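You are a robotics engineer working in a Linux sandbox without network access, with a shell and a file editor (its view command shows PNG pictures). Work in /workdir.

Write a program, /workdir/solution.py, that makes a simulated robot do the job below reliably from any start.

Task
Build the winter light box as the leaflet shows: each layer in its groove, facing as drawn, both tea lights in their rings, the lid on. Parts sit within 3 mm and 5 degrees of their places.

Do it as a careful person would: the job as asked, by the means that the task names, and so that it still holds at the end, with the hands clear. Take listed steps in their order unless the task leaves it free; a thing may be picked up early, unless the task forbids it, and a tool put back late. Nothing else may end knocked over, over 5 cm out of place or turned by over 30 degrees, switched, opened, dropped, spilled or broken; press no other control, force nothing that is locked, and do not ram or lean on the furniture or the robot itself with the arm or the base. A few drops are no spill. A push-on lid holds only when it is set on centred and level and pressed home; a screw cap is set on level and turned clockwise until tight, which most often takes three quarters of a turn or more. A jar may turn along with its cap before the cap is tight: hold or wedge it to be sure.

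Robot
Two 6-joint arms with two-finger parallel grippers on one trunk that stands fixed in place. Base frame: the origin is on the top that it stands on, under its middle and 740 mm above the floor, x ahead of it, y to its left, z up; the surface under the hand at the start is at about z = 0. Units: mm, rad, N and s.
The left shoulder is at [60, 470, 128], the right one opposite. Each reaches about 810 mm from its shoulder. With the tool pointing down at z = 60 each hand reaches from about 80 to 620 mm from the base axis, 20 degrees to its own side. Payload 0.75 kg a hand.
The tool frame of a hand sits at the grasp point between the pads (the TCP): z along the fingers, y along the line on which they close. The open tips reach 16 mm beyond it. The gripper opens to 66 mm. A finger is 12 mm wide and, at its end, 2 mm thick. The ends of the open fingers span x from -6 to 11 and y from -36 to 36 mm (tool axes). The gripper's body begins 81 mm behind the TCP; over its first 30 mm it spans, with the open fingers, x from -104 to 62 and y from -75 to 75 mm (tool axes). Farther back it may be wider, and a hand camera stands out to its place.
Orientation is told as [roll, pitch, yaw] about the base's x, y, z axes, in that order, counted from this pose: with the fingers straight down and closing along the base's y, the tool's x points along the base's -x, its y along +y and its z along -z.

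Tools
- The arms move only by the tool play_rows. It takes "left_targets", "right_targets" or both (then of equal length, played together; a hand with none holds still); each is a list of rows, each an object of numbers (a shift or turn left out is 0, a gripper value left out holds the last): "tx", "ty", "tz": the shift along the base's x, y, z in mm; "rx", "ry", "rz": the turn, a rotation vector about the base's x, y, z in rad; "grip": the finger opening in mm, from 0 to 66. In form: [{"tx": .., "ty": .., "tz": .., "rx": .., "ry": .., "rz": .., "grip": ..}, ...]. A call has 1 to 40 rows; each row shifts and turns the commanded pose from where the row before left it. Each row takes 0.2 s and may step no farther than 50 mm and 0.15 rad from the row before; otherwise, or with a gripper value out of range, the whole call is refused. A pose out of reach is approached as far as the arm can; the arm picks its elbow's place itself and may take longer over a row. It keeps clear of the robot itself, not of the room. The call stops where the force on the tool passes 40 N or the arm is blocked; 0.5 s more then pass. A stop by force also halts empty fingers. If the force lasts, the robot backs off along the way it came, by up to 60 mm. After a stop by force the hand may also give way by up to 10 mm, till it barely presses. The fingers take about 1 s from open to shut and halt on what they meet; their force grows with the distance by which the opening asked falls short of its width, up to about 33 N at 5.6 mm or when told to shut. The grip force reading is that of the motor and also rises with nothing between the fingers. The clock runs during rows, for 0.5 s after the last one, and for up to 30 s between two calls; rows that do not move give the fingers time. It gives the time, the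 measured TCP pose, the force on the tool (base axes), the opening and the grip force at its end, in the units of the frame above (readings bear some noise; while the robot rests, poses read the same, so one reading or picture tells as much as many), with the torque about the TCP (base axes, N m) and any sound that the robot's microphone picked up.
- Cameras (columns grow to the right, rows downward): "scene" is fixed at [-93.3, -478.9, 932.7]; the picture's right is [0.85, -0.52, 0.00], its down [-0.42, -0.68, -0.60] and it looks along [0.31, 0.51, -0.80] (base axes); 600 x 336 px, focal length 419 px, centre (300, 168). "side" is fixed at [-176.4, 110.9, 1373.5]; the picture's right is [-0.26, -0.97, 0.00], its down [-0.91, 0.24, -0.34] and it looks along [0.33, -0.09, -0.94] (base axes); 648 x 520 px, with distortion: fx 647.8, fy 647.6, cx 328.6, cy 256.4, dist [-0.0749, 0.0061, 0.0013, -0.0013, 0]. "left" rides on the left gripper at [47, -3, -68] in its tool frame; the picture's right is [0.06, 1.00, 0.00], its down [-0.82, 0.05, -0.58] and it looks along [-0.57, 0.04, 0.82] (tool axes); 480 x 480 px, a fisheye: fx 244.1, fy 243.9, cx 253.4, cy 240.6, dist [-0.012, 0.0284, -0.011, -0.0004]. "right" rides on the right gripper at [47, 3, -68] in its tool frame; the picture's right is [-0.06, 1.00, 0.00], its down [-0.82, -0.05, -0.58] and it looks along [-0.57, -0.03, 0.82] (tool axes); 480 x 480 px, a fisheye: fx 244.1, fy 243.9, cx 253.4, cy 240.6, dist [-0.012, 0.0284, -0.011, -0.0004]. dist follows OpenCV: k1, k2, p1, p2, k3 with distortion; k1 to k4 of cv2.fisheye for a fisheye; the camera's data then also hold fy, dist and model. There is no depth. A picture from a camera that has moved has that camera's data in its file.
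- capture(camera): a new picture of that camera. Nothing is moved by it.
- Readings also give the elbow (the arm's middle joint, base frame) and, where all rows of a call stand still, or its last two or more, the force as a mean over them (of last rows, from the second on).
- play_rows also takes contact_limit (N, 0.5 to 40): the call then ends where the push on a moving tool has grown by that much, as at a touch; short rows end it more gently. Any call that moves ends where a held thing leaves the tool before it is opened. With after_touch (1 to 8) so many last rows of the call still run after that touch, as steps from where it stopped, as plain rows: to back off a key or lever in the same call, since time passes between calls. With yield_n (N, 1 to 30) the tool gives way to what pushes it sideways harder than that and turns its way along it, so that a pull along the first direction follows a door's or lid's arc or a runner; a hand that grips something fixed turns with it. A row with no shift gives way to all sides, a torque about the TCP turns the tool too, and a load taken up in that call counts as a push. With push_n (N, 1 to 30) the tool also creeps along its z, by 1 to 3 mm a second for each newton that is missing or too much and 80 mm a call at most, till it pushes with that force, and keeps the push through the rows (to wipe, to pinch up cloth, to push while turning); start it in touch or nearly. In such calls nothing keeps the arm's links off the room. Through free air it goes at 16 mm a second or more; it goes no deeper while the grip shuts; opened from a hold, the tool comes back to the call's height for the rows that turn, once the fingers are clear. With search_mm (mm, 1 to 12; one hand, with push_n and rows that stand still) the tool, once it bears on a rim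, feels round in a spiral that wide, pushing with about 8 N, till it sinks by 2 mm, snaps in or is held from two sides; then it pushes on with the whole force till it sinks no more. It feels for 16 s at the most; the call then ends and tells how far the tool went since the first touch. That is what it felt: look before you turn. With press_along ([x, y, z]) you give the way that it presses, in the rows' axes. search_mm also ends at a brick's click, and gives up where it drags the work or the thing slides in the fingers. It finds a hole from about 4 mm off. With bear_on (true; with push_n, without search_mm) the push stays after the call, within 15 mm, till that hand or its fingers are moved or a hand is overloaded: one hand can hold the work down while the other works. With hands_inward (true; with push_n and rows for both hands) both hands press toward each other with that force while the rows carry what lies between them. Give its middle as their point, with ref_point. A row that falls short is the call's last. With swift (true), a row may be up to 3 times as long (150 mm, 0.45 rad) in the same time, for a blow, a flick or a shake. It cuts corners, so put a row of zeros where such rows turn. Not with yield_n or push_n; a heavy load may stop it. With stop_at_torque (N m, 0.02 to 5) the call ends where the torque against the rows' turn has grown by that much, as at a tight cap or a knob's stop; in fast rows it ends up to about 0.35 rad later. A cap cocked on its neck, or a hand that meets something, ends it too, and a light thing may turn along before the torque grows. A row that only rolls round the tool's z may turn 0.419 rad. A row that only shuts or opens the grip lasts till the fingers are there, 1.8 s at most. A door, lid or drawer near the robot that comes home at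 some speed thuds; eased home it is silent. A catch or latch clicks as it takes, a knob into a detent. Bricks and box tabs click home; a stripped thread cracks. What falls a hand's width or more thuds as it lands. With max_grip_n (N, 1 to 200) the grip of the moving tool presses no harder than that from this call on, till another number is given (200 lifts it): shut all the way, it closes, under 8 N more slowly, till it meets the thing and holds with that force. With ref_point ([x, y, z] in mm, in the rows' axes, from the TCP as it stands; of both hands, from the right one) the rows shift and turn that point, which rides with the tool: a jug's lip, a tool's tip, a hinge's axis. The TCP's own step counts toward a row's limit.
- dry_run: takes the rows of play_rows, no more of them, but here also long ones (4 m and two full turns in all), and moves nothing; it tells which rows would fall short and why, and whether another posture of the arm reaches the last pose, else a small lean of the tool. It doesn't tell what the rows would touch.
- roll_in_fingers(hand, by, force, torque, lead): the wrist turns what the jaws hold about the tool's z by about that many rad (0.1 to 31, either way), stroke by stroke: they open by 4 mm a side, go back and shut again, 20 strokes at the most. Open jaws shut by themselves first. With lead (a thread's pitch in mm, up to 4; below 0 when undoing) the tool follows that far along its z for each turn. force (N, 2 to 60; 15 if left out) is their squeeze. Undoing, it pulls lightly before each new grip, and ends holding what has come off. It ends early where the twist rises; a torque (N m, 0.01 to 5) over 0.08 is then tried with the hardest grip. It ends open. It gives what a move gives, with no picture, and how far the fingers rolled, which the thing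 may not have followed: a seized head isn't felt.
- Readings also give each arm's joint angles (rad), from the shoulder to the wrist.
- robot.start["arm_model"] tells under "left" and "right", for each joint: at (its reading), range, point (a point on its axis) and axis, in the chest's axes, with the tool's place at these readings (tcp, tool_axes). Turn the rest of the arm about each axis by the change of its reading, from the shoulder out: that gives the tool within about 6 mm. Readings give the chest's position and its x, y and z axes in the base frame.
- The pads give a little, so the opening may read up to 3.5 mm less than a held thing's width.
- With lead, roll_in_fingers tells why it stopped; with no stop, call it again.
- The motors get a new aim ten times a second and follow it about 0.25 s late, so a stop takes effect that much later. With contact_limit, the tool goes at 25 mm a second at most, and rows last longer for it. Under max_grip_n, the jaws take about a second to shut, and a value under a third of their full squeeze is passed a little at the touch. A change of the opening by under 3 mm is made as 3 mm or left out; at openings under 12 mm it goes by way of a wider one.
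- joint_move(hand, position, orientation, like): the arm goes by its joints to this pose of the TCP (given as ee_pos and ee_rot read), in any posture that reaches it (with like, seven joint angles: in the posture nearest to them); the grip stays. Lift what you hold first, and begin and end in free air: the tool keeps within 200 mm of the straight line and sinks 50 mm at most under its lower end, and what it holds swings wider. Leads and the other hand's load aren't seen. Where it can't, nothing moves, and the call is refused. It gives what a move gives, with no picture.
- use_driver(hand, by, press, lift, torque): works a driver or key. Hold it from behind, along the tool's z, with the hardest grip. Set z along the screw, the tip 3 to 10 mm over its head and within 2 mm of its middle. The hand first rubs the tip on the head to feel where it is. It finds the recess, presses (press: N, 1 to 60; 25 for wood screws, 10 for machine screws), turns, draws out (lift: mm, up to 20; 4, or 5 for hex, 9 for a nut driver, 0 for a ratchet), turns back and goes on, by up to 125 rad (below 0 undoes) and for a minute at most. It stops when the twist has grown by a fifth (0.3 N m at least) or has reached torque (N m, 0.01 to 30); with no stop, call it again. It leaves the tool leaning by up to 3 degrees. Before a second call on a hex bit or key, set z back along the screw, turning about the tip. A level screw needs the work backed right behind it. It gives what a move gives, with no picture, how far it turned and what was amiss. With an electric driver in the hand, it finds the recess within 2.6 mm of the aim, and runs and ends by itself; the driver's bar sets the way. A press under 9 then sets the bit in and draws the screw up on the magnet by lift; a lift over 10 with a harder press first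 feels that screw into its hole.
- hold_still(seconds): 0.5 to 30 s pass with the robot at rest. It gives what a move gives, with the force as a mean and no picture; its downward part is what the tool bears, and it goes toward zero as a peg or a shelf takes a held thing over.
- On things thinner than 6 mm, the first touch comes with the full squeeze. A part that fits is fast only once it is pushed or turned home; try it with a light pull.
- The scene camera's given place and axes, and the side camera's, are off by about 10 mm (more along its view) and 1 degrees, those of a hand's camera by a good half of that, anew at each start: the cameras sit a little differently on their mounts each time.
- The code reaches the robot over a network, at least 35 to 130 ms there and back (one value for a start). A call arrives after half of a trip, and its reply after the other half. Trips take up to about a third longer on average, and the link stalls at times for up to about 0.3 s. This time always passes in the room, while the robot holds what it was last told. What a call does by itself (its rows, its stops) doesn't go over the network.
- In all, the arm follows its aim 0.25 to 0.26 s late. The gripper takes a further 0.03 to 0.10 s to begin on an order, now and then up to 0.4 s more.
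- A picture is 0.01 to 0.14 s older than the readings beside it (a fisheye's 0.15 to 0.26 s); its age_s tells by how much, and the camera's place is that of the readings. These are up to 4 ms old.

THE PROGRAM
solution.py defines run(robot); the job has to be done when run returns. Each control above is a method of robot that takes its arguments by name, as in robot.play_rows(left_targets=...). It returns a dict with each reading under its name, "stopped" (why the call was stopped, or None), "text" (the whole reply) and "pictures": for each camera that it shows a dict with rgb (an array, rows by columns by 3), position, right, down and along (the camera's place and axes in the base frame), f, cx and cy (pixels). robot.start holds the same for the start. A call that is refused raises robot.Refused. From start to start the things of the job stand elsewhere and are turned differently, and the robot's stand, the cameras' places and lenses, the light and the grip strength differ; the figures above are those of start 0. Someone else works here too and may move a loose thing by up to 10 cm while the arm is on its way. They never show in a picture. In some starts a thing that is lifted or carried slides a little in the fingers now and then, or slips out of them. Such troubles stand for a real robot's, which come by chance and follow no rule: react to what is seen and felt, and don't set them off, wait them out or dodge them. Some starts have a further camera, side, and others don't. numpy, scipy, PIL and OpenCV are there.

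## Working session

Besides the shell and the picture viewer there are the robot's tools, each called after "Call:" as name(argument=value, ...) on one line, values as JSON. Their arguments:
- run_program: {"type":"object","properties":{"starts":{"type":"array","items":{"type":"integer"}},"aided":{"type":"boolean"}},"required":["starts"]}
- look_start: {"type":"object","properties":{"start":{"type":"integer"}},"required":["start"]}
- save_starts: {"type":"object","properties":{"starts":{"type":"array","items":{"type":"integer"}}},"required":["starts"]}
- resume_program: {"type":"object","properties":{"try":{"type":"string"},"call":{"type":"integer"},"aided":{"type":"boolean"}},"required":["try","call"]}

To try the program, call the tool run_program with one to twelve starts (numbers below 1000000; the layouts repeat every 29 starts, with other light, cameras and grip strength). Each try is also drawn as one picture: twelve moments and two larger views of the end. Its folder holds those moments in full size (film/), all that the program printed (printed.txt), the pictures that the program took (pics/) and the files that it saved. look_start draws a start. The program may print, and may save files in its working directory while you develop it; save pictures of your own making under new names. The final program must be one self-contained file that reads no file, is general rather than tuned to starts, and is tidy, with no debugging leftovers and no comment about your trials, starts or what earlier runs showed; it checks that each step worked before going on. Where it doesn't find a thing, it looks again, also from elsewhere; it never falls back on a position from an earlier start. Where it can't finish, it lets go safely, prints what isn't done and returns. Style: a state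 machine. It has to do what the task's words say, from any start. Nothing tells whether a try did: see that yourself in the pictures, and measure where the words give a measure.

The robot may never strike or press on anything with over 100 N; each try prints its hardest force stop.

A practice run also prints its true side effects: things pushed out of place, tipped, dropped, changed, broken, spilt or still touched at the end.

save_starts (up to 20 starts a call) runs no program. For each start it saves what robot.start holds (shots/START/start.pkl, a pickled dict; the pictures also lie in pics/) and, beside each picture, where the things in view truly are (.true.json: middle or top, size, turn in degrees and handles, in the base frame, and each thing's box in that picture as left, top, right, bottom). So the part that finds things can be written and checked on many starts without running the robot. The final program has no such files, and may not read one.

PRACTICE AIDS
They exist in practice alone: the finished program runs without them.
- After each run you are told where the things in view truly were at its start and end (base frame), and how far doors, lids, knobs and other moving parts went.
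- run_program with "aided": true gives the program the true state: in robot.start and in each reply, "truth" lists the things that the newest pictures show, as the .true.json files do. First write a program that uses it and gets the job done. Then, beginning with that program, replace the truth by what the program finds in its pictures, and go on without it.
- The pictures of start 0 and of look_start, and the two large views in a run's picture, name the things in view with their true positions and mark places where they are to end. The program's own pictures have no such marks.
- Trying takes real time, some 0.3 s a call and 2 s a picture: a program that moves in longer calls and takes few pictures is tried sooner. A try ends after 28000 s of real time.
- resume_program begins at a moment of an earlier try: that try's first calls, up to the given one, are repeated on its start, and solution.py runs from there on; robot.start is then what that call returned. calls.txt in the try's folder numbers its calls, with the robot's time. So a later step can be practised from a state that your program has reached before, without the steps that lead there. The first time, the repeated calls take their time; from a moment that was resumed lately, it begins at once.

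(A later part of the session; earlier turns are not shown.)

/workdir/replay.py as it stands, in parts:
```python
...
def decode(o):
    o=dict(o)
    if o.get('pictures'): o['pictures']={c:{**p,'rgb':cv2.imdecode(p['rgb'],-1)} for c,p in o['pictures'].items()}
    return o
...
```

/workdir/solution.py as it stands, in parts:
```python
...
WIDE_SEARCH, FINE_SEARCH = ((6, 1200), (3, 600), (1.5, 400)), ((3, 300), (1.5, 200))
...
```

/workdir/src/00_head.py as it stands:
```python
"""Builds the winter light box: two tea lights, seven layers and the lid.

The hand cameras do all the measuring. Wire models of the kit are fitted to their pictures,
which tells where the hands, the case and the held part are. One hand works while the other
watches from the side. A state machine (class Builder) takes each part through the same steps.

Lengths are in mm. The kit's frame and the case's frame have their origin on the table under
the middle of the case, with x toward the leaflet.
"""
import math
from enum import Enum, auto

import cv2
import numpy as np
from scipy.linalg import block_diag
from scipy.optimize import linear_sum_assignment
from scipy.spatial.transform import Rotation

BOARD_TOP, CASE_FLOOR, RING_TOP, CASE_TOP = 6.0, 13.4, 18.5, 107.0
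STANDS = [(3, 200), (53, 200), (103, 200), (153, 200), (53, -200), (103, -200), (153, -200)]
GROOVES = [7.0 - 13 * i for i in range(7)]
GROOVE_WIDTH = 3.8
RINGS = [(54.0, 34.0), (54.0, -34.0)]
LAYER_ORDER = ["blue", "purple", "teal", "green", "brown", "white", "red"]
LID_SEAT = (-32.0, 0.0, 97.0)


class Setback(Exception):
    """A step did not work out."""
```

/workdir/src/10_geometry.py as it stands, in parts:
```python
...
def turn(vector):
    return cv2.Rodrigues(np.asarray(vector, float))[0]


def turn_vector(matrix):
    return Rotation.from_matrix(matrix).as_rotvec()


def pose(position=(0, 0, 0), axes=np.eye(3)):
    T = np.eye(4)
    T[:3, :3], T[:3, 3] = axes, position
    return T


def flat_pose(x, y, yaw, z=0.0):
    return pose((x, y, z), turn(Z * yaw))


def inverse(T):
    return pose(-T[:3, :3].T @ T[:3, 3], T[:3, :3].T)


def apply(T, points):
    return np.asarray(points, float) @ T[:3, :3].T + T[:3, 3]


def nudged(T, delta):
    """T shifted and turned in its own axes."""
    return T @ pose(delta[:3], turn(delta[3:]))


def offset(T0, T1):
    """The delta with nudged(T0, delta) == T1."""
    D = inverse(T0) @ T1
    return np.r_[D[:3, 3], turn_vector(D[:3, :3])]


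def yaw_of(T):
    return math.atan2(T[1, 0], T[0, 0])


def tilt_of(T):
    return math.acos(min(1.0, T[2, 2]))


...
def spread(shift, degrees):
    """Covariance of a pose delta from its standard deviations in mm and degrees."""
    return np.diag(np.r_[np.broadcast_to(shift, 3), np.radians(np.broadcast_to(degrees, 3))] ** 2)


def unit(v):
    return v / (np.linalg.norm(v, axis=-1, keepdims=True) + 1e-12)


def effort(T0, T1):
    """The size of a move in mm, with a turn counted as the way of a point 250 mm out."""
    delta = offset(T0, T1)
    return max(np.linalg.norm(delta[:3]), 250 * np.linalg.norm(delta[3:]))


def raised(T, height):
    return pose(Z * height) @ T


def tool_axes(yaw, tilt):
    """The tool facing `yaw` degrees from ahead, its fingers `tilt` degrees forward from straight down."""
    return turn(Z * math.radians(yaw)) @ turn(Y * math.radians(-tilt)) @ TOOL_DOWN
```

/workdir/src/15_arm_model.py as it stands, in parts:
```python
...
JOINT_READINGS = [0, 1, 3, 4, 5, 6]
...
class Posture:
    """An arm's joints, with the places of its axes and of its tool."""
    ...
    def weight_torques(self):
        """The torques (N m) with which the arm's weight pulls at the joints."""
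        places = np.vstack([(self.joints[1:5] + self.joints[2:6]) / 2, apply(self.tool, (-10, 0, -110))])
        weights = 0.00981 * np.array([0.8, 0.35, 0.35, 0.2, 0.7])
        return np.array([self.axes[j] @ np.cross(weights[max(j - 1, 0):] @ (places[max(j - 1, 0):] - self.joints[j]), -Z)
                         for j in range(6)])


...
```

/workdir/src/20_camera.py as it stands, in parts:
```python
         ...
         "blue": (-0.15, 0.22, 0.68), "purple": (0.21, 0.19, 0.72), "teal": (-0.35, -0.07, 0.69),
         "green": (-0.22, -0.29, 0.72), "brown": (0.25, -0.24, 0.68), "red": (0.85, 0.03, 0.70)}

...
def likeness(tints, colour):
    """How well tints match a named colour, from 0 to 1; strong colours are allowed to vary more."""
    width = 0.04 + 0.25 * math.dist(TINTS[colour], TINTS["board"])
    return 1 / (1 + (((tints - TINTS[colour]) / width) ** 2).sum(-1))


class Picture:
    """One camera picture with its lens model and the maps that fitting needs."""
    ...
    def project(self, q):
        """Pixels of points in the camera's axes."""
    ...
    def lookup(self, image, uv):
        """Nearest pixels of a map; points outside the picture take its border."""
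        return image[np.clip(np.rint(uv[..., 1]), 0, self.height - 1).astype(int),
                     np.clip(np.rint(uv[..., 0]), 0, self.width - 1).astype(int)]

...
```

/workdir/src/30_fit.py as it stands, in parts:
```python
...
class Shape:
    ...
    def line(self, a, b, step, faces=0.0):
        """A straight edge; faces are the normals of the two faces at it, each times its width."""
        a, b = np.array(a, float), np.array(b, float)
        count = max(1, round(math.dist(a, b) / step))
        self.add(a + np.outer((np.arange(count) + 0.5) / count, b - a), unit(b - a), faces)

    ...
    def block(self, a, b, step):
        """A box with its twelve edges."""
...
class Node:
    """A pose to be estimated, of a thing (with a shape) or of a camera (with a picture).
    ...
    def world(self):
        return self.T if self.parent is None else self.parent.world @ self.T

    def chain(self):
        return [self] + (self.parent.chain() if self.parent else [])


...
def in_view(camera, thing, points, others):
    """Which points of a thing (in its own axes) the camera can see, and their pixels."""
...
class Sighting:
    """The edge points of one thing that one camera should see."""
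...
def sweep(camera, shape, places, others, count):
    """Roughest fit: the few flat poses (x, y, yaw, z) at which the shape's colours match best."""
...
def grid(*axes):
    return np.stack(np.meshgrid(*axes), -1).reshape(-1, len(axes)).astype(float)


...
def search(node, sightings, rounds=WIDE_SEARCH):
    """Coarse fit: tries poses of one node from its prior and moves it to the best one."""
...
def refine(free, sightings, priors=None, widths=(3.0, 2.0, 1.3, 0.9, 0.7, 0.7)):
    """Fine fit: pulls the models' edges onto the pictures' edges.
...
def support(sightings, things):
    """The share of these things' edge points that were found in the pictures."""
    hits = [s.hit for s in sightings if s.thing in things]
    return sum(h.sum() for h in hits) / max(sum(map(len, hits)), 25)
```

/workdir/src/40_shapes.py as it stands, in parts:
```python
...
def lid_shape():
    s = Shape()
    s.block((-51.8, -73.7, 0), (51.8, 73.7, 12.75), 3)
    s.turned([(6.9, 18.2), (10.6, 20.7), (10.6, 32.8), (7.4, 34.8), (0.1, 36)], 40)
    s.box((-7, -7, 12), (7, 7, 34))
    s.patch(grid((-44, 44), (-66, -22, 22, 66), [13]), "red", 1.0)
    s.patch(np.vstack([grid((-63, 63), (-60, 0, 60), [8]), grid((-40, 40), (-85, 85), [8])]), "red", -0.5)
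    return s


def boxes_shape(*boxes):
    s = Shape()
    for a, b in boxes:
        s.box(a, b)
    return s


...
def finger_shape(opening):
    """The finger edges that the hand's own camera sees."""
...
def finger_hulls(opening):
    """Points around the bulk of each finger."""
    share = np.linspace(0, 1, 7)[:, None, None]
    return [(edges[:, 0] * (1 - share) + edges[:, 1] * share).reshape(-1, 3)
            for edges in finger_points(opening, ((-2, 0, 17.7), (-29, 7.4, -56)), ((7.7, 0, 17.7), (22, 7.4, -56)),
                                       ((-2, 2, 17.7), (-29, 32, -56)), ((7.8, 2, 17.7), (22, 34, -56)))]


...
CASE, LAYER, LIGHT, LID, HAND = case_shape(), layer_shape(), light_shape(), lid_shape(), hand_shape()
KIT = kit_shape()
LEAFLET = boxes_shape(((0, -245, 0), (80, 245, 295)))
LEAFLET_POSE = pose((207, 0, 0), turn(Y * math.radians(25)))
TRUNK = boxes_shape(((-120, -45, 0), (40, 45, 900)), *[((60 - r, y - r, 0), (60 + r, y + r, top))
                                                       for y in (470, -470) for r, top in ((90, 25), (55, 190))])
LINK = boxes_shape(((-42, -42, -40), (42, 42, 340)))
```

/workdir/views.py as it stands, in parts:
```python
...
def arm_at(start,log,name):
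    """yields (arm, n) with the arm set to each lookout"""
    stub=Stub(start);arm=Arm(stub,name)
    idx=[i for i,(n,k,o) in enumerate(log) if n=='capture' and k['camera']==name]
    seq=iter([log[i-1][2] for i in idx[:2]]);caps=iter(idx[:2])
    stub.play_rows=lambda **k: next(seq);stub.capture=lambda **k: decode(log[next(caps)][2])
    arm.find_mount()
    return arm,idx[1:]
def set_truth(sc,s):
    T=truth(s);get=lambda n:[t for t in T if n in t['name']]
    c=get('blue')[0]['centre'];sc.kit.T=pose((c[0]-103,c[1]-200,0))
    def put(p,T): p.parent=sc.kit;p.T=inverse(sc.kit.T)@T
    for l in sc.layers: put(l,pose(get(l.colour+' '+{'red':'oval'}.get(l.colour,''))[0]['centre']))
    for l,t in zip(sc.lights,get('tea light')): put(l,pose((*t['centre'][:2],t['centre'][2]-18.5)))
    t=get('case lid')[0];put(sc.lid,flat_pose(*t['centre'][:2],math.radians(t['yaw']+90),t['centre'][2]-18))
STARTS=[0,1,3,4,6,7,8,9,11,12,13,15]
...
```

```bash
cd /workdir && cp -r src old/src_v2 && python - <<'E'
import re
def sub(f,a,b,n=1):
    s=open(f).read();assert s.count(a)>=1,(f,a);open(f,'w').write(s.replace(a,b) if n==0 else s.replace(a,b,n))
sub('src/00_head.py','''BOARD_TOP, CASE_FLOOR, RING_TOP, CASE_TOP = 6.0, 13.4, 18.5, 107.0
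''','''BOARD_TOP, CASE_FLOOR, RING_TOP, CASE_TOP = 6.0, 13.4, 18.5, 107.0
SEAT_LEVEL = 14.0
''')
sub('src/00_head.py','import math\n','import math\nfrom collections import Counter\n')
sub('src/00_head.py','from scipy.optimize import linear_sum_assignment\n','')
sub('src/10_geometry.py','''def unit(v):''','''def about(point, axes, cov):
    """A covariance given about a point and for other axes, told for the pose that they belong to."""
    carry = np.block([[axes, np.cross(point, axes.T).T], [np.zeros((3, 3)), axes]])
    return carry @ cov @ carry.T


def unit(v):''')
sub('src/20_camera.py','"red": (0.85, 0.03, 0.70)}','"red": (0.60, -0.03, 0.67),\n         "scarlet": (0.90, 0.05, 0.70)}')
sub('src/40_shapes.py','[13]), "red", 1.0)','[13]), "scarlet", 1.0)')
sub('src/40_shapes.py','[8])]), "red", -0.5)','[8])]), "scarlet", -0.5)')
E
cat > src/50_arm.py <<'E'
# ---------------------------------------------------------------------------
# Moving an arm
# ---------------------------------------------------------------------------
JOINT_READING_NOISE = 0.0006
SAG = np.array([0.0, 0.0028, 0.0028, 0.004, 0.004, 0.0])
FRICTION = np.array([0.004, 0.002, 0.003, 0.002, 0.002, 0.002])
FRICTION_UNDER_LOAD = np.array([0.0, 0.0012, 0.001, 0.0, 0.0, 0.0])
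BRISK, CALM, GENTLE = 34.0, 14.0, 4.0
WIDE_OPEN = 66.0


class Calibration:
    """Learns from pictures how far the true tool lies from the one that is read.

    A Gaussian process: offsets of the joints and of the shoulder, give under the arm's weight,
    and a rest that varies smoothly with the posture."""
    JOINTS = np.array([0.015, 0.02, 0.02, 0.04, 0.04, 0.04])
    BASE = np.array([8.0, 8.0, 3.0, 0.005, 0.005, 0.02])
    REST = spread(1.3, 0.2)

    def __init__(self):
        self.samples = []
        self.last_miss = np.zeros(6)

    def features(self, posture):
        slopes, back = posture.slopes(), posture.tool[:3, :3].T
        lever = np.cross(np.eye(3), posture.tool[:3, 3] - 250 * X).T
        base = np.block([[back, back @ lever], [np.zeros((3, 3)), back]])
        return np.hstack([slopes * self.JOINTS, slopes * posture.weight_torques() * 0.002, base * self.BASE])

    def nearness(self, q, width=0.55):
        return np.exp(-0.5 * (((self.q - q) / width) ** 2).sum(-1))

    def reading_noise(self, posture):
        slopes = posture.slopes() * JOINT_READING_NOISE
        return slopes @ slopes.T + spread(0.2, 0.03)

    def learn(self, posture, T, cov):
        error = offset(posture.tool, T)
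        self.samples = [s for s in self.samples if np.abs(s[0] - posture.q).max() > 0.04][-59:]
        self.samples.append((posture.q, error, self.features(posture), cov + self.reading_noise(posture)))
        self.q, errors, features, noise = map(np.array, zip(*self.samples))
        self.F = np.vstack(features)
        self.K = np.linalg.inv(self.F @ self.F.T + np.kron(self.nearness(self.q[:, None]), self.REST) + block_diag(*noise))
        self.weights = self.K @ errors.ravel()
        self.last_miss = np.zeros(6)
        self.last_miss = error - self.error(posture)

    def error(self, posture):
        if not self.samples:
            return np.zeros(6)
        return (self.features(posture) @ (self.F.T @ self.weights)
                + self.REST @ (self.nearness(posture.q) @ self.weights.reshape(-1, 6))
                + self.last_miss * self.nearness(posture.q, 0.25)[-1])

    def doubt(self, posture):
        F = self.features(posture)
        cov = F @ F.T + self.REST
        if self.samples:
            shared = F @ self.F.T + np.kron(self.nearness(posture.q), self.REST)
            cov = cov - shared @ self.K @ shared.T
        return 1.5 * cov + self.reading_noise(posture) + spread(0.8, 0.15)


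class Arm:
    """One arm with its hand and camera. Poses given to it are true poses, not readings."""

    def __init__(self, robot, name):
        self.robot, self.name, self.side = robot, name, 1 if name == "left" else -1
        self.calibration = Calibration()
        self.hand = Node(np.eye(4), shape=HAND)
        self.partner = self.held = None
        self.read(robot.start)
        self.aim, self.slack = self.posture.q, np.zeros(6)
        self.lens = Picture(robot.start["pictures"][name])
        self.mount = self.stated_mount = inverse(self.hand.T) @ self.lens.stated

    def read(self, reply):
        self.posture = Posture(self.side, np.array(reply[self.name + "_joint angles"])[JOINT_READINGS])
        self.opening = reply[self.name + "_opening"]
        self.hand.T = self.tool_at(self.posture)

    def tool_at(self, posture):
        return nudged(posture.tool, self.calibration.error(posture))

    def joints_for(self, T, margin=0.0):
        """The joint readings at which the tool is truly at T, or None."""
        error = self.calibration.error(self.posture)
        for passes in (2, 1, 0):
            q = joints_for(self.side, T @ inverse(nudged(np.eye(4), error)), 0.0 if passes else margin)
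            if q is None or not passes:
                return q
            error = self.calibration.error(Posture(self.side, q))

    def play(self, rows):
        for first in range(0, len(rows), 40):
            reply = self.robot.play_rows(**{self.name + "_targets": rows[first:first + 40]})
            self.read(reply)
            self.partner.read(reply)
            if reply["stopped"]:
                self.aim, self.slack = self.posture.q, np.zeros(6)
                raise Setback(f"the {self.name} arm stopped: {reply['stopped']}")

    def command_for(self, q, slack):
        """The command that holds the joints at q against their weight, and their friction."""
        load = Posture(self.side, q).weight_torques()
        friction = FRICTION + FRICTION_UNDER_LOAD * np.abs(load)
        return Posture(self.side, q - SAG * load + friction * slack).tool, friction

    def follow(self, path, pace):
        """Moves along a list of joint angles, easing in and out, at most `pace` mm a row.

        The slack tells where each joint stands in the band that its friction leaves it."""
        path = np.vstack([self.posture.q, path])
        tools = [Posture(self.side, q).tool for q in path]
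        way = np.cumsum([0.0] + [effort(a, b) + 1e-6 for a, b in zip(tools, tools[1:])])
        time = np.linspace(0, 1, math.ceil(1.5 * way[-1] / pace) + 2)[1:]
        lag = self.aim - path[0]
        lag -= np.clip(lag, -1.5 * JOINT_READING_NOISE, 1.5 * JOINT_READING_NOISE)
        slack = np.clip(self.slack + lag / self.command_for(path[0], 0)[1], -1, 1)
        rows, last, command = [], path[0], self.command_for(path[0], slack)[0]
        for at in way[-1] * time * time * (3 - 2 * time):
            q = np.array([np.interp(at, way, joint) for joint in path.T])
            slack, last = np.clip(slack + (q - last) / 0.0004, -1, 1), q
            before, command = command, self.command_for(q, slack)[0]
            step = np.r_[command[:3, 3] - before[:3, 3], turn_vector(command[:3, :3] @ before[:3, :3].T)]
            parts = math.ceil(effort(before, command) / 36 + 1e-6)
            rows += [dict(zip(("tx", "ty", "tz", "rx", "ry", "rz"), (step / parts).tolist()))] * parts
        self.aim, self.slack = last, slack
        self.play(rows + [{}])
        if effort(self.posture.tool, tools[-1]) > 25:
            raise Setback(f"the {self.name} arm fell short")

    def swing(self, q):
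        self.follow(np.linspace(self.posture.q, q, 16)[1:], BRISK)

    def line_to(self, T):
        """The joint angles along the straight line to T, or None if the arm cannot follow it."""
        count = math.ceil(effort(self.hand.T, T) / 12 + 1e-6)
        delta = offset(self.hand.T, T)
        path = [self.joints_for(nudged(self.hand.T, delta * (i + 1) / count)) for i in range(count)]
        if any(q is None for q in path) or np.abs(np.diff([self.posture.q] + path, axis=0)).max() > 0.5:
            return None
        return path

    def glide(self, T, pace=CALM):
        """Moves the tool to T in a straight line."""
        path = self.line_to(T)
        if path is None:
            raise Setback(f"the {self.name} arm cannot reach there")
        self.follow(path, pace)

    def settle(self, T, within):
        """Glides to T, and again while the readings show that the tool is not there."""
        for _ in range(4):
            self.glide(T, CALM if effort(self.hand.T, T) > 20 else GENTLE)
            if math.dist(self.hand.T[:3, 3], T[:3, 3]) < within:
                break

    def rise(self, height, pace=CALM):
        """Goes straight up by this much, or as far as the arm can."""
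        for step in np.arange(height, 1, -10):
            path = self.line_to(raised(self.hand.T, step))
            if path:
                self.follow(path, pace)
                break

    def grip(self, opening):
        if abs(opening - self.opening) > 1:
            self.play([{"grip": float(opening)}, {}, {}])

    def capture(self):
        return Picture(self.robot.capture(camera=self.name)["pictures"][self.name])

    def find_mount(self):
        """Finds where the camera really sits from how it sees the fingers, half and wide open."""
        mount = Node(self.stated_mount, spread(5, 0.6))
        views = []
        for opening in (24.0, WIDE_OPEN):
            self.grip(opening)
            views.append((Node(np.eye(4), picture=self.capture(), parent=mount),
                          Node(np.eye(4), shape=finger_shape(self.opening))))
        search(mount, [Sighting(*view) for view in views])
        sightings = [Sighting(*view) for view in views]
        refine([mount], sightings, [self.stated_mount])
        if support(sightings, [fingers for _, fingers in views]) < 0.6:
            raise Setback(f"the {self.name} camera does not show its fingers")
        self.mount = mount.T

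    def eye(self):
        """Takes a picture, with the fingers masked out, as a node that rides on the hand."""
        picture = self.capture()
        mask = np.zeros_like(picture.usable)
        for hull in finger_hulls(self.opening):
            uv = picture.project(apply(inverse(self.mount), hull))
            cv2.fillConvexPoly(mask, cv2.convexHull(np.rint(uv).astype(np.int32)), 1)
        picture.usable[cv2.dilate(mask, np.ones((5, 5), np.uint8)) > 0] = 0
        self.hand.cov = self.calibration.doubt(self.posture)
        if self.opening > WIDE_OPEN - 5:
            self.lens = picture
        return Node(self.mount, picture=picture, parent=self.hand)

    def limbs(self, posture):
        """The hand, the upper arm and the forearm in this posture."""
        joints, across = posture.joints, posture.axes[1]
        return [Node(self.tool_at(posture), shape=HAND)] + [
            Node(pose(a, np.c_[np.cross(across, unit(b - a)), across, unit(b - a)]), shape=LINK)
            for a, b in ((joints[1], joints[2]), (joints[2], joints[4]))]

    def bulk(self, posture):
        """The limbs and a box around the fingers."""
        fingers = np.vstack(finger_hulls(self.opening))
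        return self.limbs(posture) + [Node(self.tool_at(posture), shape=boxes_shape((fingers.min(0), fingers.max(0))))]
E
cat > src/60_parts.py <<'E'
# ---------------------------------------------------------------------------
# The parts: how each kind is held and how it goes into its place
# ---------------------------------------------------------------------------
PINCH = np.array([2.5, 0.0, 12.0])
TABLE_X, TABLE_Y = (0, 560), (-600, 600)


def grasp_at(point, yaw, tilt):
    """The tool's pose, in a part's frame, that has the point between the ends of the pads."""
    axes = tool_axes(yaw, tilt)
    return pose(point - axes @ PINCH, axes)


class Stage:
    """A pose relative to the seat, and how nearly (x, y, z) the part must hold it.

    In a guided stage the seat leads the part, so only the hand is watched."""

    def __init__(self, T, within, guided=False):
        self.T, self.within, self.guided = T, np.array(within, float), guided


class Way:
    """The way to a seat: over it, near it, lined up just short of touching, then in by stages."""

    def __init__(self, over, near, lined_up, *stages):
        self.over, self.near, self.lined_up, self.stages = over, near, lined_up, stages


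class Part(Node):
    """A thing to be put into the case. `T` is None while its place is not known."""

    def __init__(self, name, shape):
        super().__init__(None, shape=shape)
        self.name = name

    def miss(self, target):
        """How far the marked points are from where they lie at the target pose, in its axes."""
        return apply(inverse(target) @ self.world, self.marks) - self.marks

    def fills(self, opening):
        """Whether shut fingers that read this opening hold the part."""
        return self.widths[0] < opening < self.widths[1]

    def squared(self):
        """Its pose in the hand once the pads have centred it and squared it up."""
        axis = self.T[:3, self.main_axis]
        R = turn(np.cross(axis, unit(axis * self.free_ways)))
        return pose((R @ (self.T[:3, 3] - PINCH) + PINCH) * (1, 0, 1), R @ self.T[:3, :3])

    def doubt_in_hand(self):
        tool = inverse(self.T)
        return about(apply(tool, PINCH), tool[:3, :3], self.play_in_hand)


class RoundPart(Part):
    """A part that stands on any flat spot and is taken from above by something round."""
    main_axis, free_ways = 2, (1, 0, 1)
    play_in_hand = spread((2.5, 0.5, 2.5), (2, 3, 2))

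    def places(self, scene, eye):
        """Where it may be, judging by the colours in a picture."""
        places = grid(np.arange(*TABLE_X, self.search_step), np.arange(*TABLE_Y, self.search_step),
                      np.radians(self.search_turns), [BOARD_TOP / 2])
        return sweep(eye, self.shape, places, scene.blockers(eye.parent) + [scene.leaflet], 4)

    def has_colour(self, scene):
        return scene.colour_of(self, self.shape.patches[0][0], [self.colour, "board", "wood"]) == self.colour

    def way_down(self):
        return Way(pose(self.lift * Z), pose(20 * Z), Stage(pose(8 * Z), (4, 4, 4)), Stage(pose(), (4, 4, 2)))


class Light(RoundPart):
    colour, marks = "white", np.zeros((1, 3))
    search_step, search_turns = 4, [0]
    widths, open_width, release_width = (32.0, 40.0), 54.0, 47.0
    hover, lift, turns = 45.0, 45.0, range(-180, 180, 15)
    doubt = spread((4, 4, 3), (7, 7, 0.01))

    def __init__(self, name):
        super().__init__(name, LIGHT)

    def grasps(self, side):
        return [(grasp_at(13.5 * Z, yaw, tilt), 0.06 * abs(tilt))
                for yaw in range(-180, 180, 15) for tilt in (-12, 0, 12, 22, 32)]

    def seats(self):
        return [pose((x, y, SEAT_LEVEL)) for x, y in RINGS]

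    def way_in(self, side):
        return Way(pose(105 * Z), pose(24 * Z), Stage(pose(7.5 * Z), (0.7, 0.7, 1.8)), Stage(pose(0.3 * Z), (2, 2, 1.6)))

    def sits_at(self, seat):
        error = inverse(seat) @ self.world
        return np.hypot(*error[:2, 3]) < 2.2 and abs(error[2, 3]) < 1.8 and tilt_of(error) < math.radians(4)


class Lid(RoundPart):
    colour, marks = "scarlet", grid((-50, 50), (-72, 72), [0])
    search_step, search_turns = 8, range(0, 180, 15)
    widths, open_width, release_width = (15.0, 24.0), 46.0, 40.0
    hover, lift, turns = 42.0, 40.0, (0, 180)
    doubt = spread((4, 4, 3), (3, 3, 5))

    def __init__(self):
        super().__init__("lid", LID)

    def grasps(self, side):
        return [(grasp_at(25.5 * Z, yaw, tilt), 0.06 * abs(tilt - 10))
                for yaw in range(-180, 180, 15) for tilt in (0, 10, 20, 30, 40)]

    def seats(self):
        return [pose(LID_SEAT)]

    def way_in(self, side):
        return Way(pose(42 * Z), pose(26 * Z), Stage(pose(13.5 * Z), (0.8, 0.8, 2)),
                   Stage(pose(5 * Z), (2, 2, 2.5)), Stage(pose(-0.5 * Z), (2, 2, 2)))

    def sits_at(self, seat):
        return min(np.abs(self.miss(seat @ flat_pose(0, 0, yaw))).max() for yaw in (0, math.pi)) < 2.2


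class Layer(Part):
    main_axis, free_ways = 0, (0, 1, 0)
    play_in_hand = spread((2.5, 0.3, 2.5), (0.5, 3, 0.5))
    marks = np.array([[0.0, 63.0, -46.0], [0.0, -63.0, -46.0], [0.0, 0.0, 20.0]])
    widths, open_width, release_width = (0.7, 5.0), 32.0, 8.0
    hover, lift, turns = 36.0, 112.0, (0,)
    doubt = about(-40 * Z, np.eye(3), spread((0.6, 2.5, 1.0), (0.7, 2, 0.6)))

    def __init__(self, colour, groove):
        super().__init__(colour + " layer", LAYER)
        self.colour, self.groove = colour, groove

    def places(self, scene, eye):
        return [scene.kit.T @ pose((x, y, BOARD_TOP + 46)) for x, y in STANDS]

    def has_colour(self, scene):
        return scene.colour_of(self, grid([0], range(-58, 59, 4), [46]), LAYER_ORDER + ["board"]) == self.colour

    def grasps(self, side):
        return [(grasp_at(np.array([0, 28 * side, 41]), -90 * side, tilt), 0.1 * abs(tilt - 28))
                for tilt in (10, 20, 28, 36, 44)]

    def seats(self):
        return [pose((self.groove, 0, SEAT_LEVEL + 46))]

    def way_in(self, side):
        """The near corner goes first and finds its groove, then the far one; then the layer levels out."""
        def at(out, depth, slant):
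            corner = np.array([0, 63 * side, -46])
            place = corner + (0, (out - 63) * side, CASE_TOP - SEAT_LEVEL - depth)
            axes = turn(X * math.radians(-slant * side))
            return pose(place - axes @ corner, axes)

        return Way(at(62, -26, 4), at(62, -13, 4), Stage(at(62, -3.5, 4), (1.3, 1.5, 2.2)),
                   Stage(at(63.2, 5.5, 4), (1.4, 1.3, 2.2)), Stage(at(63.6, 15, 4), (2, 2.2, 3)),
                   Stage(at(63, 30, 0), (1.6, 2, 3)), Stage(at(63, 62, 0), (2, 2, 3), guided=True),
                   Stage(at(63, 92.5, 0), (2.5, 2.5, 2), guided=True))

    def way_down(self):
        """Back into a stand."""
        return Way(pose(self.lift * Z), pose(32 * Z), Stage(pose(20 * Z), (0.7, 3, 2)), Stage(pose(Z), (2, 4, 2.5)))

    def sits_at(self, seat):
        return np.abs(self.miss(seat)).max() < 2.5
E
cat > src/70_scene.py <<'E'
# ---------------------------------------------------------------------------
# What stands where
# ---------------------------------------------------------------------------
SURE, LIKELY = 0.6, 0.4


class Scene:
    """The poses of the kit, the case, the parts and the hands, kept up to date from pictures."""
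    CASE_DOUBT = spread((1.5, 1.5, 0.1), (0.12, 0.12, 0.8))
    TURNS = np.radians(np.arange(-30, 31, 6))

    def __init__(self, arms):
        self.arms = arms
        self.kit = Node(None, shape=KIT)
        self.case = Node(np.eye(4), self.CASE_DOUBT, CASE, parent=self.kit)
        self.leaflet = Node(LEAFLET_POSE, shape=LEAFLET, parent=self.kit)
        self.trunk = Node(np.eye(4), shape=TRUNK)
        self.lights = [Light("first tea light"), Light("second tea light")]
        self.layers = [Layer(colour, x) for colour, x in zip(LAYER_ORDER, GROOVES)]
        self.lid = Lid()
        self.parts = self.lights + self.layers + [self.lid]
        self.eyes, self.seen = [], []

    def things(self):
        return [] if self.kit.T is None else [self.kit, self.case] + [p for p in self.parts if p.T is not None]

    def blockers(self, hand):
        """All that may stand in the view of this hand's camera."""
        return self.things() + [n for arm in self.arms if arm.hand is not hand for n in arm.limbs(arm.posture)]

    def sightings(self, eyes, things):
        blockers = [self.blockers(eye.parent) for eye in eyes]
        return [Sighting(eye, thing, others) for eye, others in zip(eyes, blockers) for thing in things]

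    def fit(self, node, doubt, eyes, things):
        """Fits one pose, the others held fixed, and returns how well the pictures bear it out."""
        node.cov, prior = doubt, [node.T]
        search(node, self.sightings(eyes, things))
        refine([node], self.sightings(eyes, things), prior, (2.5, 1.5, 1.0))
        sightings = self.sightings(eyes, things)
        refine([node], sightings, prior, (1.0, 0.7))
        return support(sightings, things)

    def locate_kit(self):
        """Finds the kit afresh in a picture of each hand. The hands' places then tell where it stands."""
        self.eyes = eyes = [arm.eye() for arm in self.arms]
        places = grid(np.arange(90, 451, 10), np.arange(-250, 251, 10), self.TURNS, [0])
        read, in_kit = [arm.posture.tool for arm in self.arms], []
        for eye, hand in zip(eyes, read):
            eye.parent.T = hand
            for self.kit.T in list(sweep(eye, KIT, places, [], 3)):
                eye.parent.T = hand
                if self.fit(eye.parent, spread(12, 2.5), [eye], [self.kit, self.case]) >= SURE:
                    in_kit.append(inverse(self.kit.T) @ eye.parent.T)
                    break
        self.kit.T = None
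        if len(in_kit) < 2:
            raise Setback("the kit is not found")
        (a, b), (c, d) = ([complex(*T[:2, 3]) for T in hands] for hands in (read, in_kit))
        yaw = np.angle((a - b) / (c - d))
        origin = (a + b - np.exp(1j * yaw) * (c + d)) / 2
        self.kit.T = flat_pose(origin.real, origin.imag, yaw)
        for arm, T in zip(self.arms, in_kit):
            arm.calibration, arm.hand.T = Calibration(), self.kit.T @ T
            arm.calibration.learn(arm.posture, arm.hand.T, spread(1, 0.2))

    def locate_case(self):
        """Finds the case in the last pictures after it has been moved; returns whether it was found."""
        before = self.case.T
        places = grid(np.arange(-130, 131, 6), np.arange(-130, 131, 6), self.TURNS, [0])
        places[:, :3] += (*self.case.world[:2, 3], yaw_of(self.case.world))
        for T in [T for eye in self.eyes for T in sweep(eye, CASE, places, [], 2)]:
            self.case.T = inverse(self.kit.T) @ T
            if self.fit(self.case, 16 * self.CASE_DOUBT, self.eyes, [self.case]) >= SURE:
                return True
        self.case.T = before
        return False

    def gone(self, things, sightings, points):
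        """Whether so many points of these things should show, and too few of them do."""
        return sum(len(s.hit) for s in sightings if s.thing in things) >= points and support(sightings, things) < LIKELY

    def look(self, arms, part=None, doubt=None):
        """Takes a picture with each of these arms and fits their hands, the case and the part.

        Returns the share of the part's edges that were seen where they now are thought to be."""
        self.eyes = eyes = [arm.eye() for arm in arms]
        steady = [t for t in self.things() if t is not part and self.kit in t.chain()]
        self.case.T = flat_pose(*self.case.T[:2, 3], yaw_of(self.case.T))
        priors = {node: node.T for node in [arm.hand for arm in arms] + [self.case]}

        def polish(things, widths):
            self.case.cov, self.seen = self.CASE_DOUBT, self.sightings(eyes, things)
            return refine(list(priors), self.seen, list(priors.values()), widths)

        for eye in eyes:
            search(eye.parent, self.sightings([eye], steady))
        search(self.case, self.sightings(eyes, [t for t in steady if self.case in t.chain()]), FINE_SEARCH)
        polish(steady, (2.5, 1.5, 1.0))
        if self.gone([self.case], self.seen, 80) and self.locate_case():
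            priors[self.case] = self.case.T
        if part:
            priors[part], fits = part.T, []
            for wider in (1, 12):
                part.T = priors[part]
                fits.append((self.fit(part, wider * doubt, eyes, [part]) - 0.1 * len(fits), part.T, part.cov))
                if fits[-1][0] >= SURE:
                    break
            _, part.T, part.cov = max(fits, key=lambda fit: fit[0])
        cov = polish(steady + [part] * bool(part), (1.3, 1.0, 0.7, 0.7))
        for i, (arm, eye) in enumerate(zip(arms, eyes)):
            if self.gone(steady, [s for s in self.seen if s.camera is eye], 80):
                for node, T in priors.items():
                    node.T = T
                raise Setback(f"the {arm.name} camera does not show the kit where it should be")
            arm.calibration.learn(arm.posture, arm.hand.T, cov[6 * i:6 * i + 6, 6 * i:6 * i + 6])
        return support(self.seen, [part])

    def colour_of(self, part, points, colours):
        """Which of the colours these points of a part have in the last pictures."""
        tints = []
        for eye in self.eyes:
            keep, uv = in_view(eye, part, points, self.blockers(eye.parent))
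            tints.extend(eye.picture.lookup(eye.picture.tints, uv[keep]))
        return max(colours, key=lambda c: likeness(np.array(tints), c).mean()) if len(tints) >= 5 else None

    def find(self, part):
        """Looks for a loose part in the last pictures; returns whether it was found."""
        part.T, part.parent = None, self.kit
        taken = [p.world[:3, 3] for p in self.parts if p.T is not None and type(p) is type(part)]
        for T in [T for eye in self.eyes for T in part.places(self, eye)]:
            part.T = inverse(self.kit.T) @ T
            if (all(math.dist(T[:3, 3], p) > 20 for p in taken)
                    and self.fit(part, part.doubt, self.eyes, [part]) >= part.enough and part.has_colour(self)
                    and all(math.dist(part.world[:3, 3], p) > 30 for p in taken)):
                return True
        part.T = None
        return False

    def find_loose_parts(self):
        """Looks for the parts whose place is not known, or which the last pictures show to be gone."""
        for part in self.parts:
            if part.T is None or part.parent is self.kit and self.gone([part], self.seen, 60):
                self.find(part)
E
cat > t11.py <<'E'
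from views import *
import sys
ks=[int(a) for a in sys.argv[1:]] or [1]
Light.enough=Lid.enough=0.6;Layer.enough=0.4
_fit=Scene.fit
LOG=[]
def fit(self,node,*a):
    r=_fit(self,node,*a);LOG.append((node,r));return r
Scene.fit=fit
for s in STARTS:
    d,start,log=load(f'11/{s}')
    for k in ks:
        arms,idxs=zip(*[arm_at(start,log,n) for n in ('left','right')])
        arms[0].partner,arms[1].partner=arms[1],arms[0]
        sc=Scene(list(arms));tr=Scene(list(arms));set_truth(tr,s)
        for arm,idx in zip(arms,idxs):
            i=idx[k];arm.read(log[i-1][2]);arm.robot.capture=lambda i=i,**kw: decode(log[i][2])
        t0=time.time();LOG.clear()
        try: sc.locate_kit()
        except Setback as e: print(s,k,e,[round(r,2) for n,r in LOG]);continue
        out='%d/%d kit %s %.1f sup %s'%(s,k,(sc.kit.T-tr.kit.T)[:2,3].round(0),math.degrees(yaw_of(sc.kit.T)),np.round([r for n,r in LOG],2))
        sc.look(list(arms));LOG.clear();sc.find_loose_parts()
        for p in sc.parts:
            sup=[r for n,r in LOG if n is p]
            if p.T is None: out+=' | %s MISSING %s'%(p.name,np.round(sup,2));continue
            e=min(np.linalg.norm(p.T[:3,3]-q.T[:3,3]) for q in tr.parts if q.colour==p.colour and type(q) is type(p))
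            out+=' | %.1f/%.2f'%(e,sup[-1])+('' if isinstance(p,Layer) or len(sup)==1 else str(np.round(sup[:-1],2)))
        print(out,'%.0fs'%(time.time()-t0))
E
sed -i 's/stub=Stub(start);arm=Arm(stub,name)/stub=Stub(start);arm=Arm(stub,name);arm.partner=arm/' views.py
python t11.py 1
```

```text
0/1 kit [-3. -2.] 0.9 sup [0.87 0.84] | 1.3/0.91 | 1.0/0.93 | 1.4/0.87 | 1.1/0.96 | 0.3/0.91 | 1.4/0.84 | 1.5/0.95 | 0.4/0.94 | 1.4/0.91 | 0.2/0.98 5s
1/1 kit [3. 6.] -0.6 sup [0.85 0.84] | 1.6/0.93 | 3.9/0.81 | 1.6/0.83 | 1.7/0.92 | 1.1/0.90 | 1.6/0.81 | 1.6/0.92 | 1.0/0.92 | 1.5/0.84 | 0.7/0.94 5s
3/1 kit [-3. -5.] 0.8 sup [0.89 0.8 ] | 1.4/0.88 | 0.5/0.72[0.45 0.6  0.64 0.25] | 1.4/0.85 | 1.4/0.91 | 1.3/0.85 | 1.3/0.89 | 1.4/0.90 | 0.7/0.94 | 0.6/0.93 | 0.6/0.95[0.2  0.3  0.42 0.4 ] 5s
4/1 kit [  5. -10.] 2.6 sup [0.83 0.63] | 1.1/0.97 | 2.2/0.91 | 0.3/0.93 | 1.9/0.90 | 1.4/0.77 | 2.1/0.81 | 1.6/0.95 | 1.1/0.93 | 1.4/0.93 | 0.5/0.92 5s
6/1 kit [ 0. -4.] -0.0 sup [0.76 0.77] | 2.9/0.96 | 3.7/0.81[0.37] | 1.6/0.91 | 1.3/0.91 | 1.9/0.88 | 1.3/0.93 | 2.1/0.96 | 1.8/0.95 | 0.6/0.86 | 1.9/0.98 4s
7/1 kit [-2. -1.] 1.5 sup [0.82 0.77] | 1.5/0.92 | second tea light MISSING [0.55 0.38 0.04 0.36 0.41 0.48 0.56 0.32] | 1.4/0.85 | 2.0/0.93 | 0.5/0.89 | 2.3/0.81 | 1.2/0.95 | 0.6/0.92 | 1.0/0.86 | 0.7/0.98 5s
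8/1 kit [1. 7.] 0.5 sup [0.85 0.82] | 6.8/0.96 | 1.9/0.84 | 1.1/0.88 | 1.3/0.85 | 1.4/0.85 | 1.4/0.91 | 1.2/0.97 | 1.4/0.91 | 0.3/0.97 | 0.6/0.99 5s
9/1 kit [-2.  1.] 0.3 sup [0.84 0.84] | 0.8/0.91 | 2.7/0.83 | 0.8/0.83 | 1.7/0.94 | 0.7/0.92 | 1.5/0.82 | 1.6/0.87 | 0.8/0.91 | 1.6/0.76 | 0.7/1.00 5s
11/1 kit [-0.  3.] -0.7 sup [0.84 0.82] | 2.0/0.91 | 1.9/0.91 | 1.4/0.94 | 1.3/0.86 | 1.4/0.77 | 1.6/0.88 | 1.8/0.96 | 1.1/0.89 | 0.2/0.94 | 0.4/0.99 4s
12/1 kit [3. 4.] -0.4 sup [0.82 0.8 ] | 4.1/0.89 | 3.8/0.73 | 0.3/0.88 | 1.8/0.89 | 0.1/0.85 | 1.2/0.94 | 1.6/0.87 | 1.1/0.95 | 1.7/0.90 | 0.5/0.97 4s
13/1 kit [-5.  1.] -0.5 sup [0.83 0.79] | 1.4/0.87 | 4.3/0.91[0.02 0.22 0.4  0.53] | 1.5/0.89 | 1.6/0.86 | 1.7/0.87 | 1.6/0.88 | 1.7/0.85 | 1.6/0.93 | 0.3/0.96 | 0.2/0.97[0.25] 4s
15/1 kit [-4. -1.] 0.7 sup [0.78 0.82] | 1.4/0.94 | 3.3/0.88 | 1.4/0.84 | 1.5/0.92 | 1.1/0.93 | 1.4/0.87 | 1.6/0.82 | 1.5/0.81 | 0.2/0.94 | 0.9/0.94 5s
```

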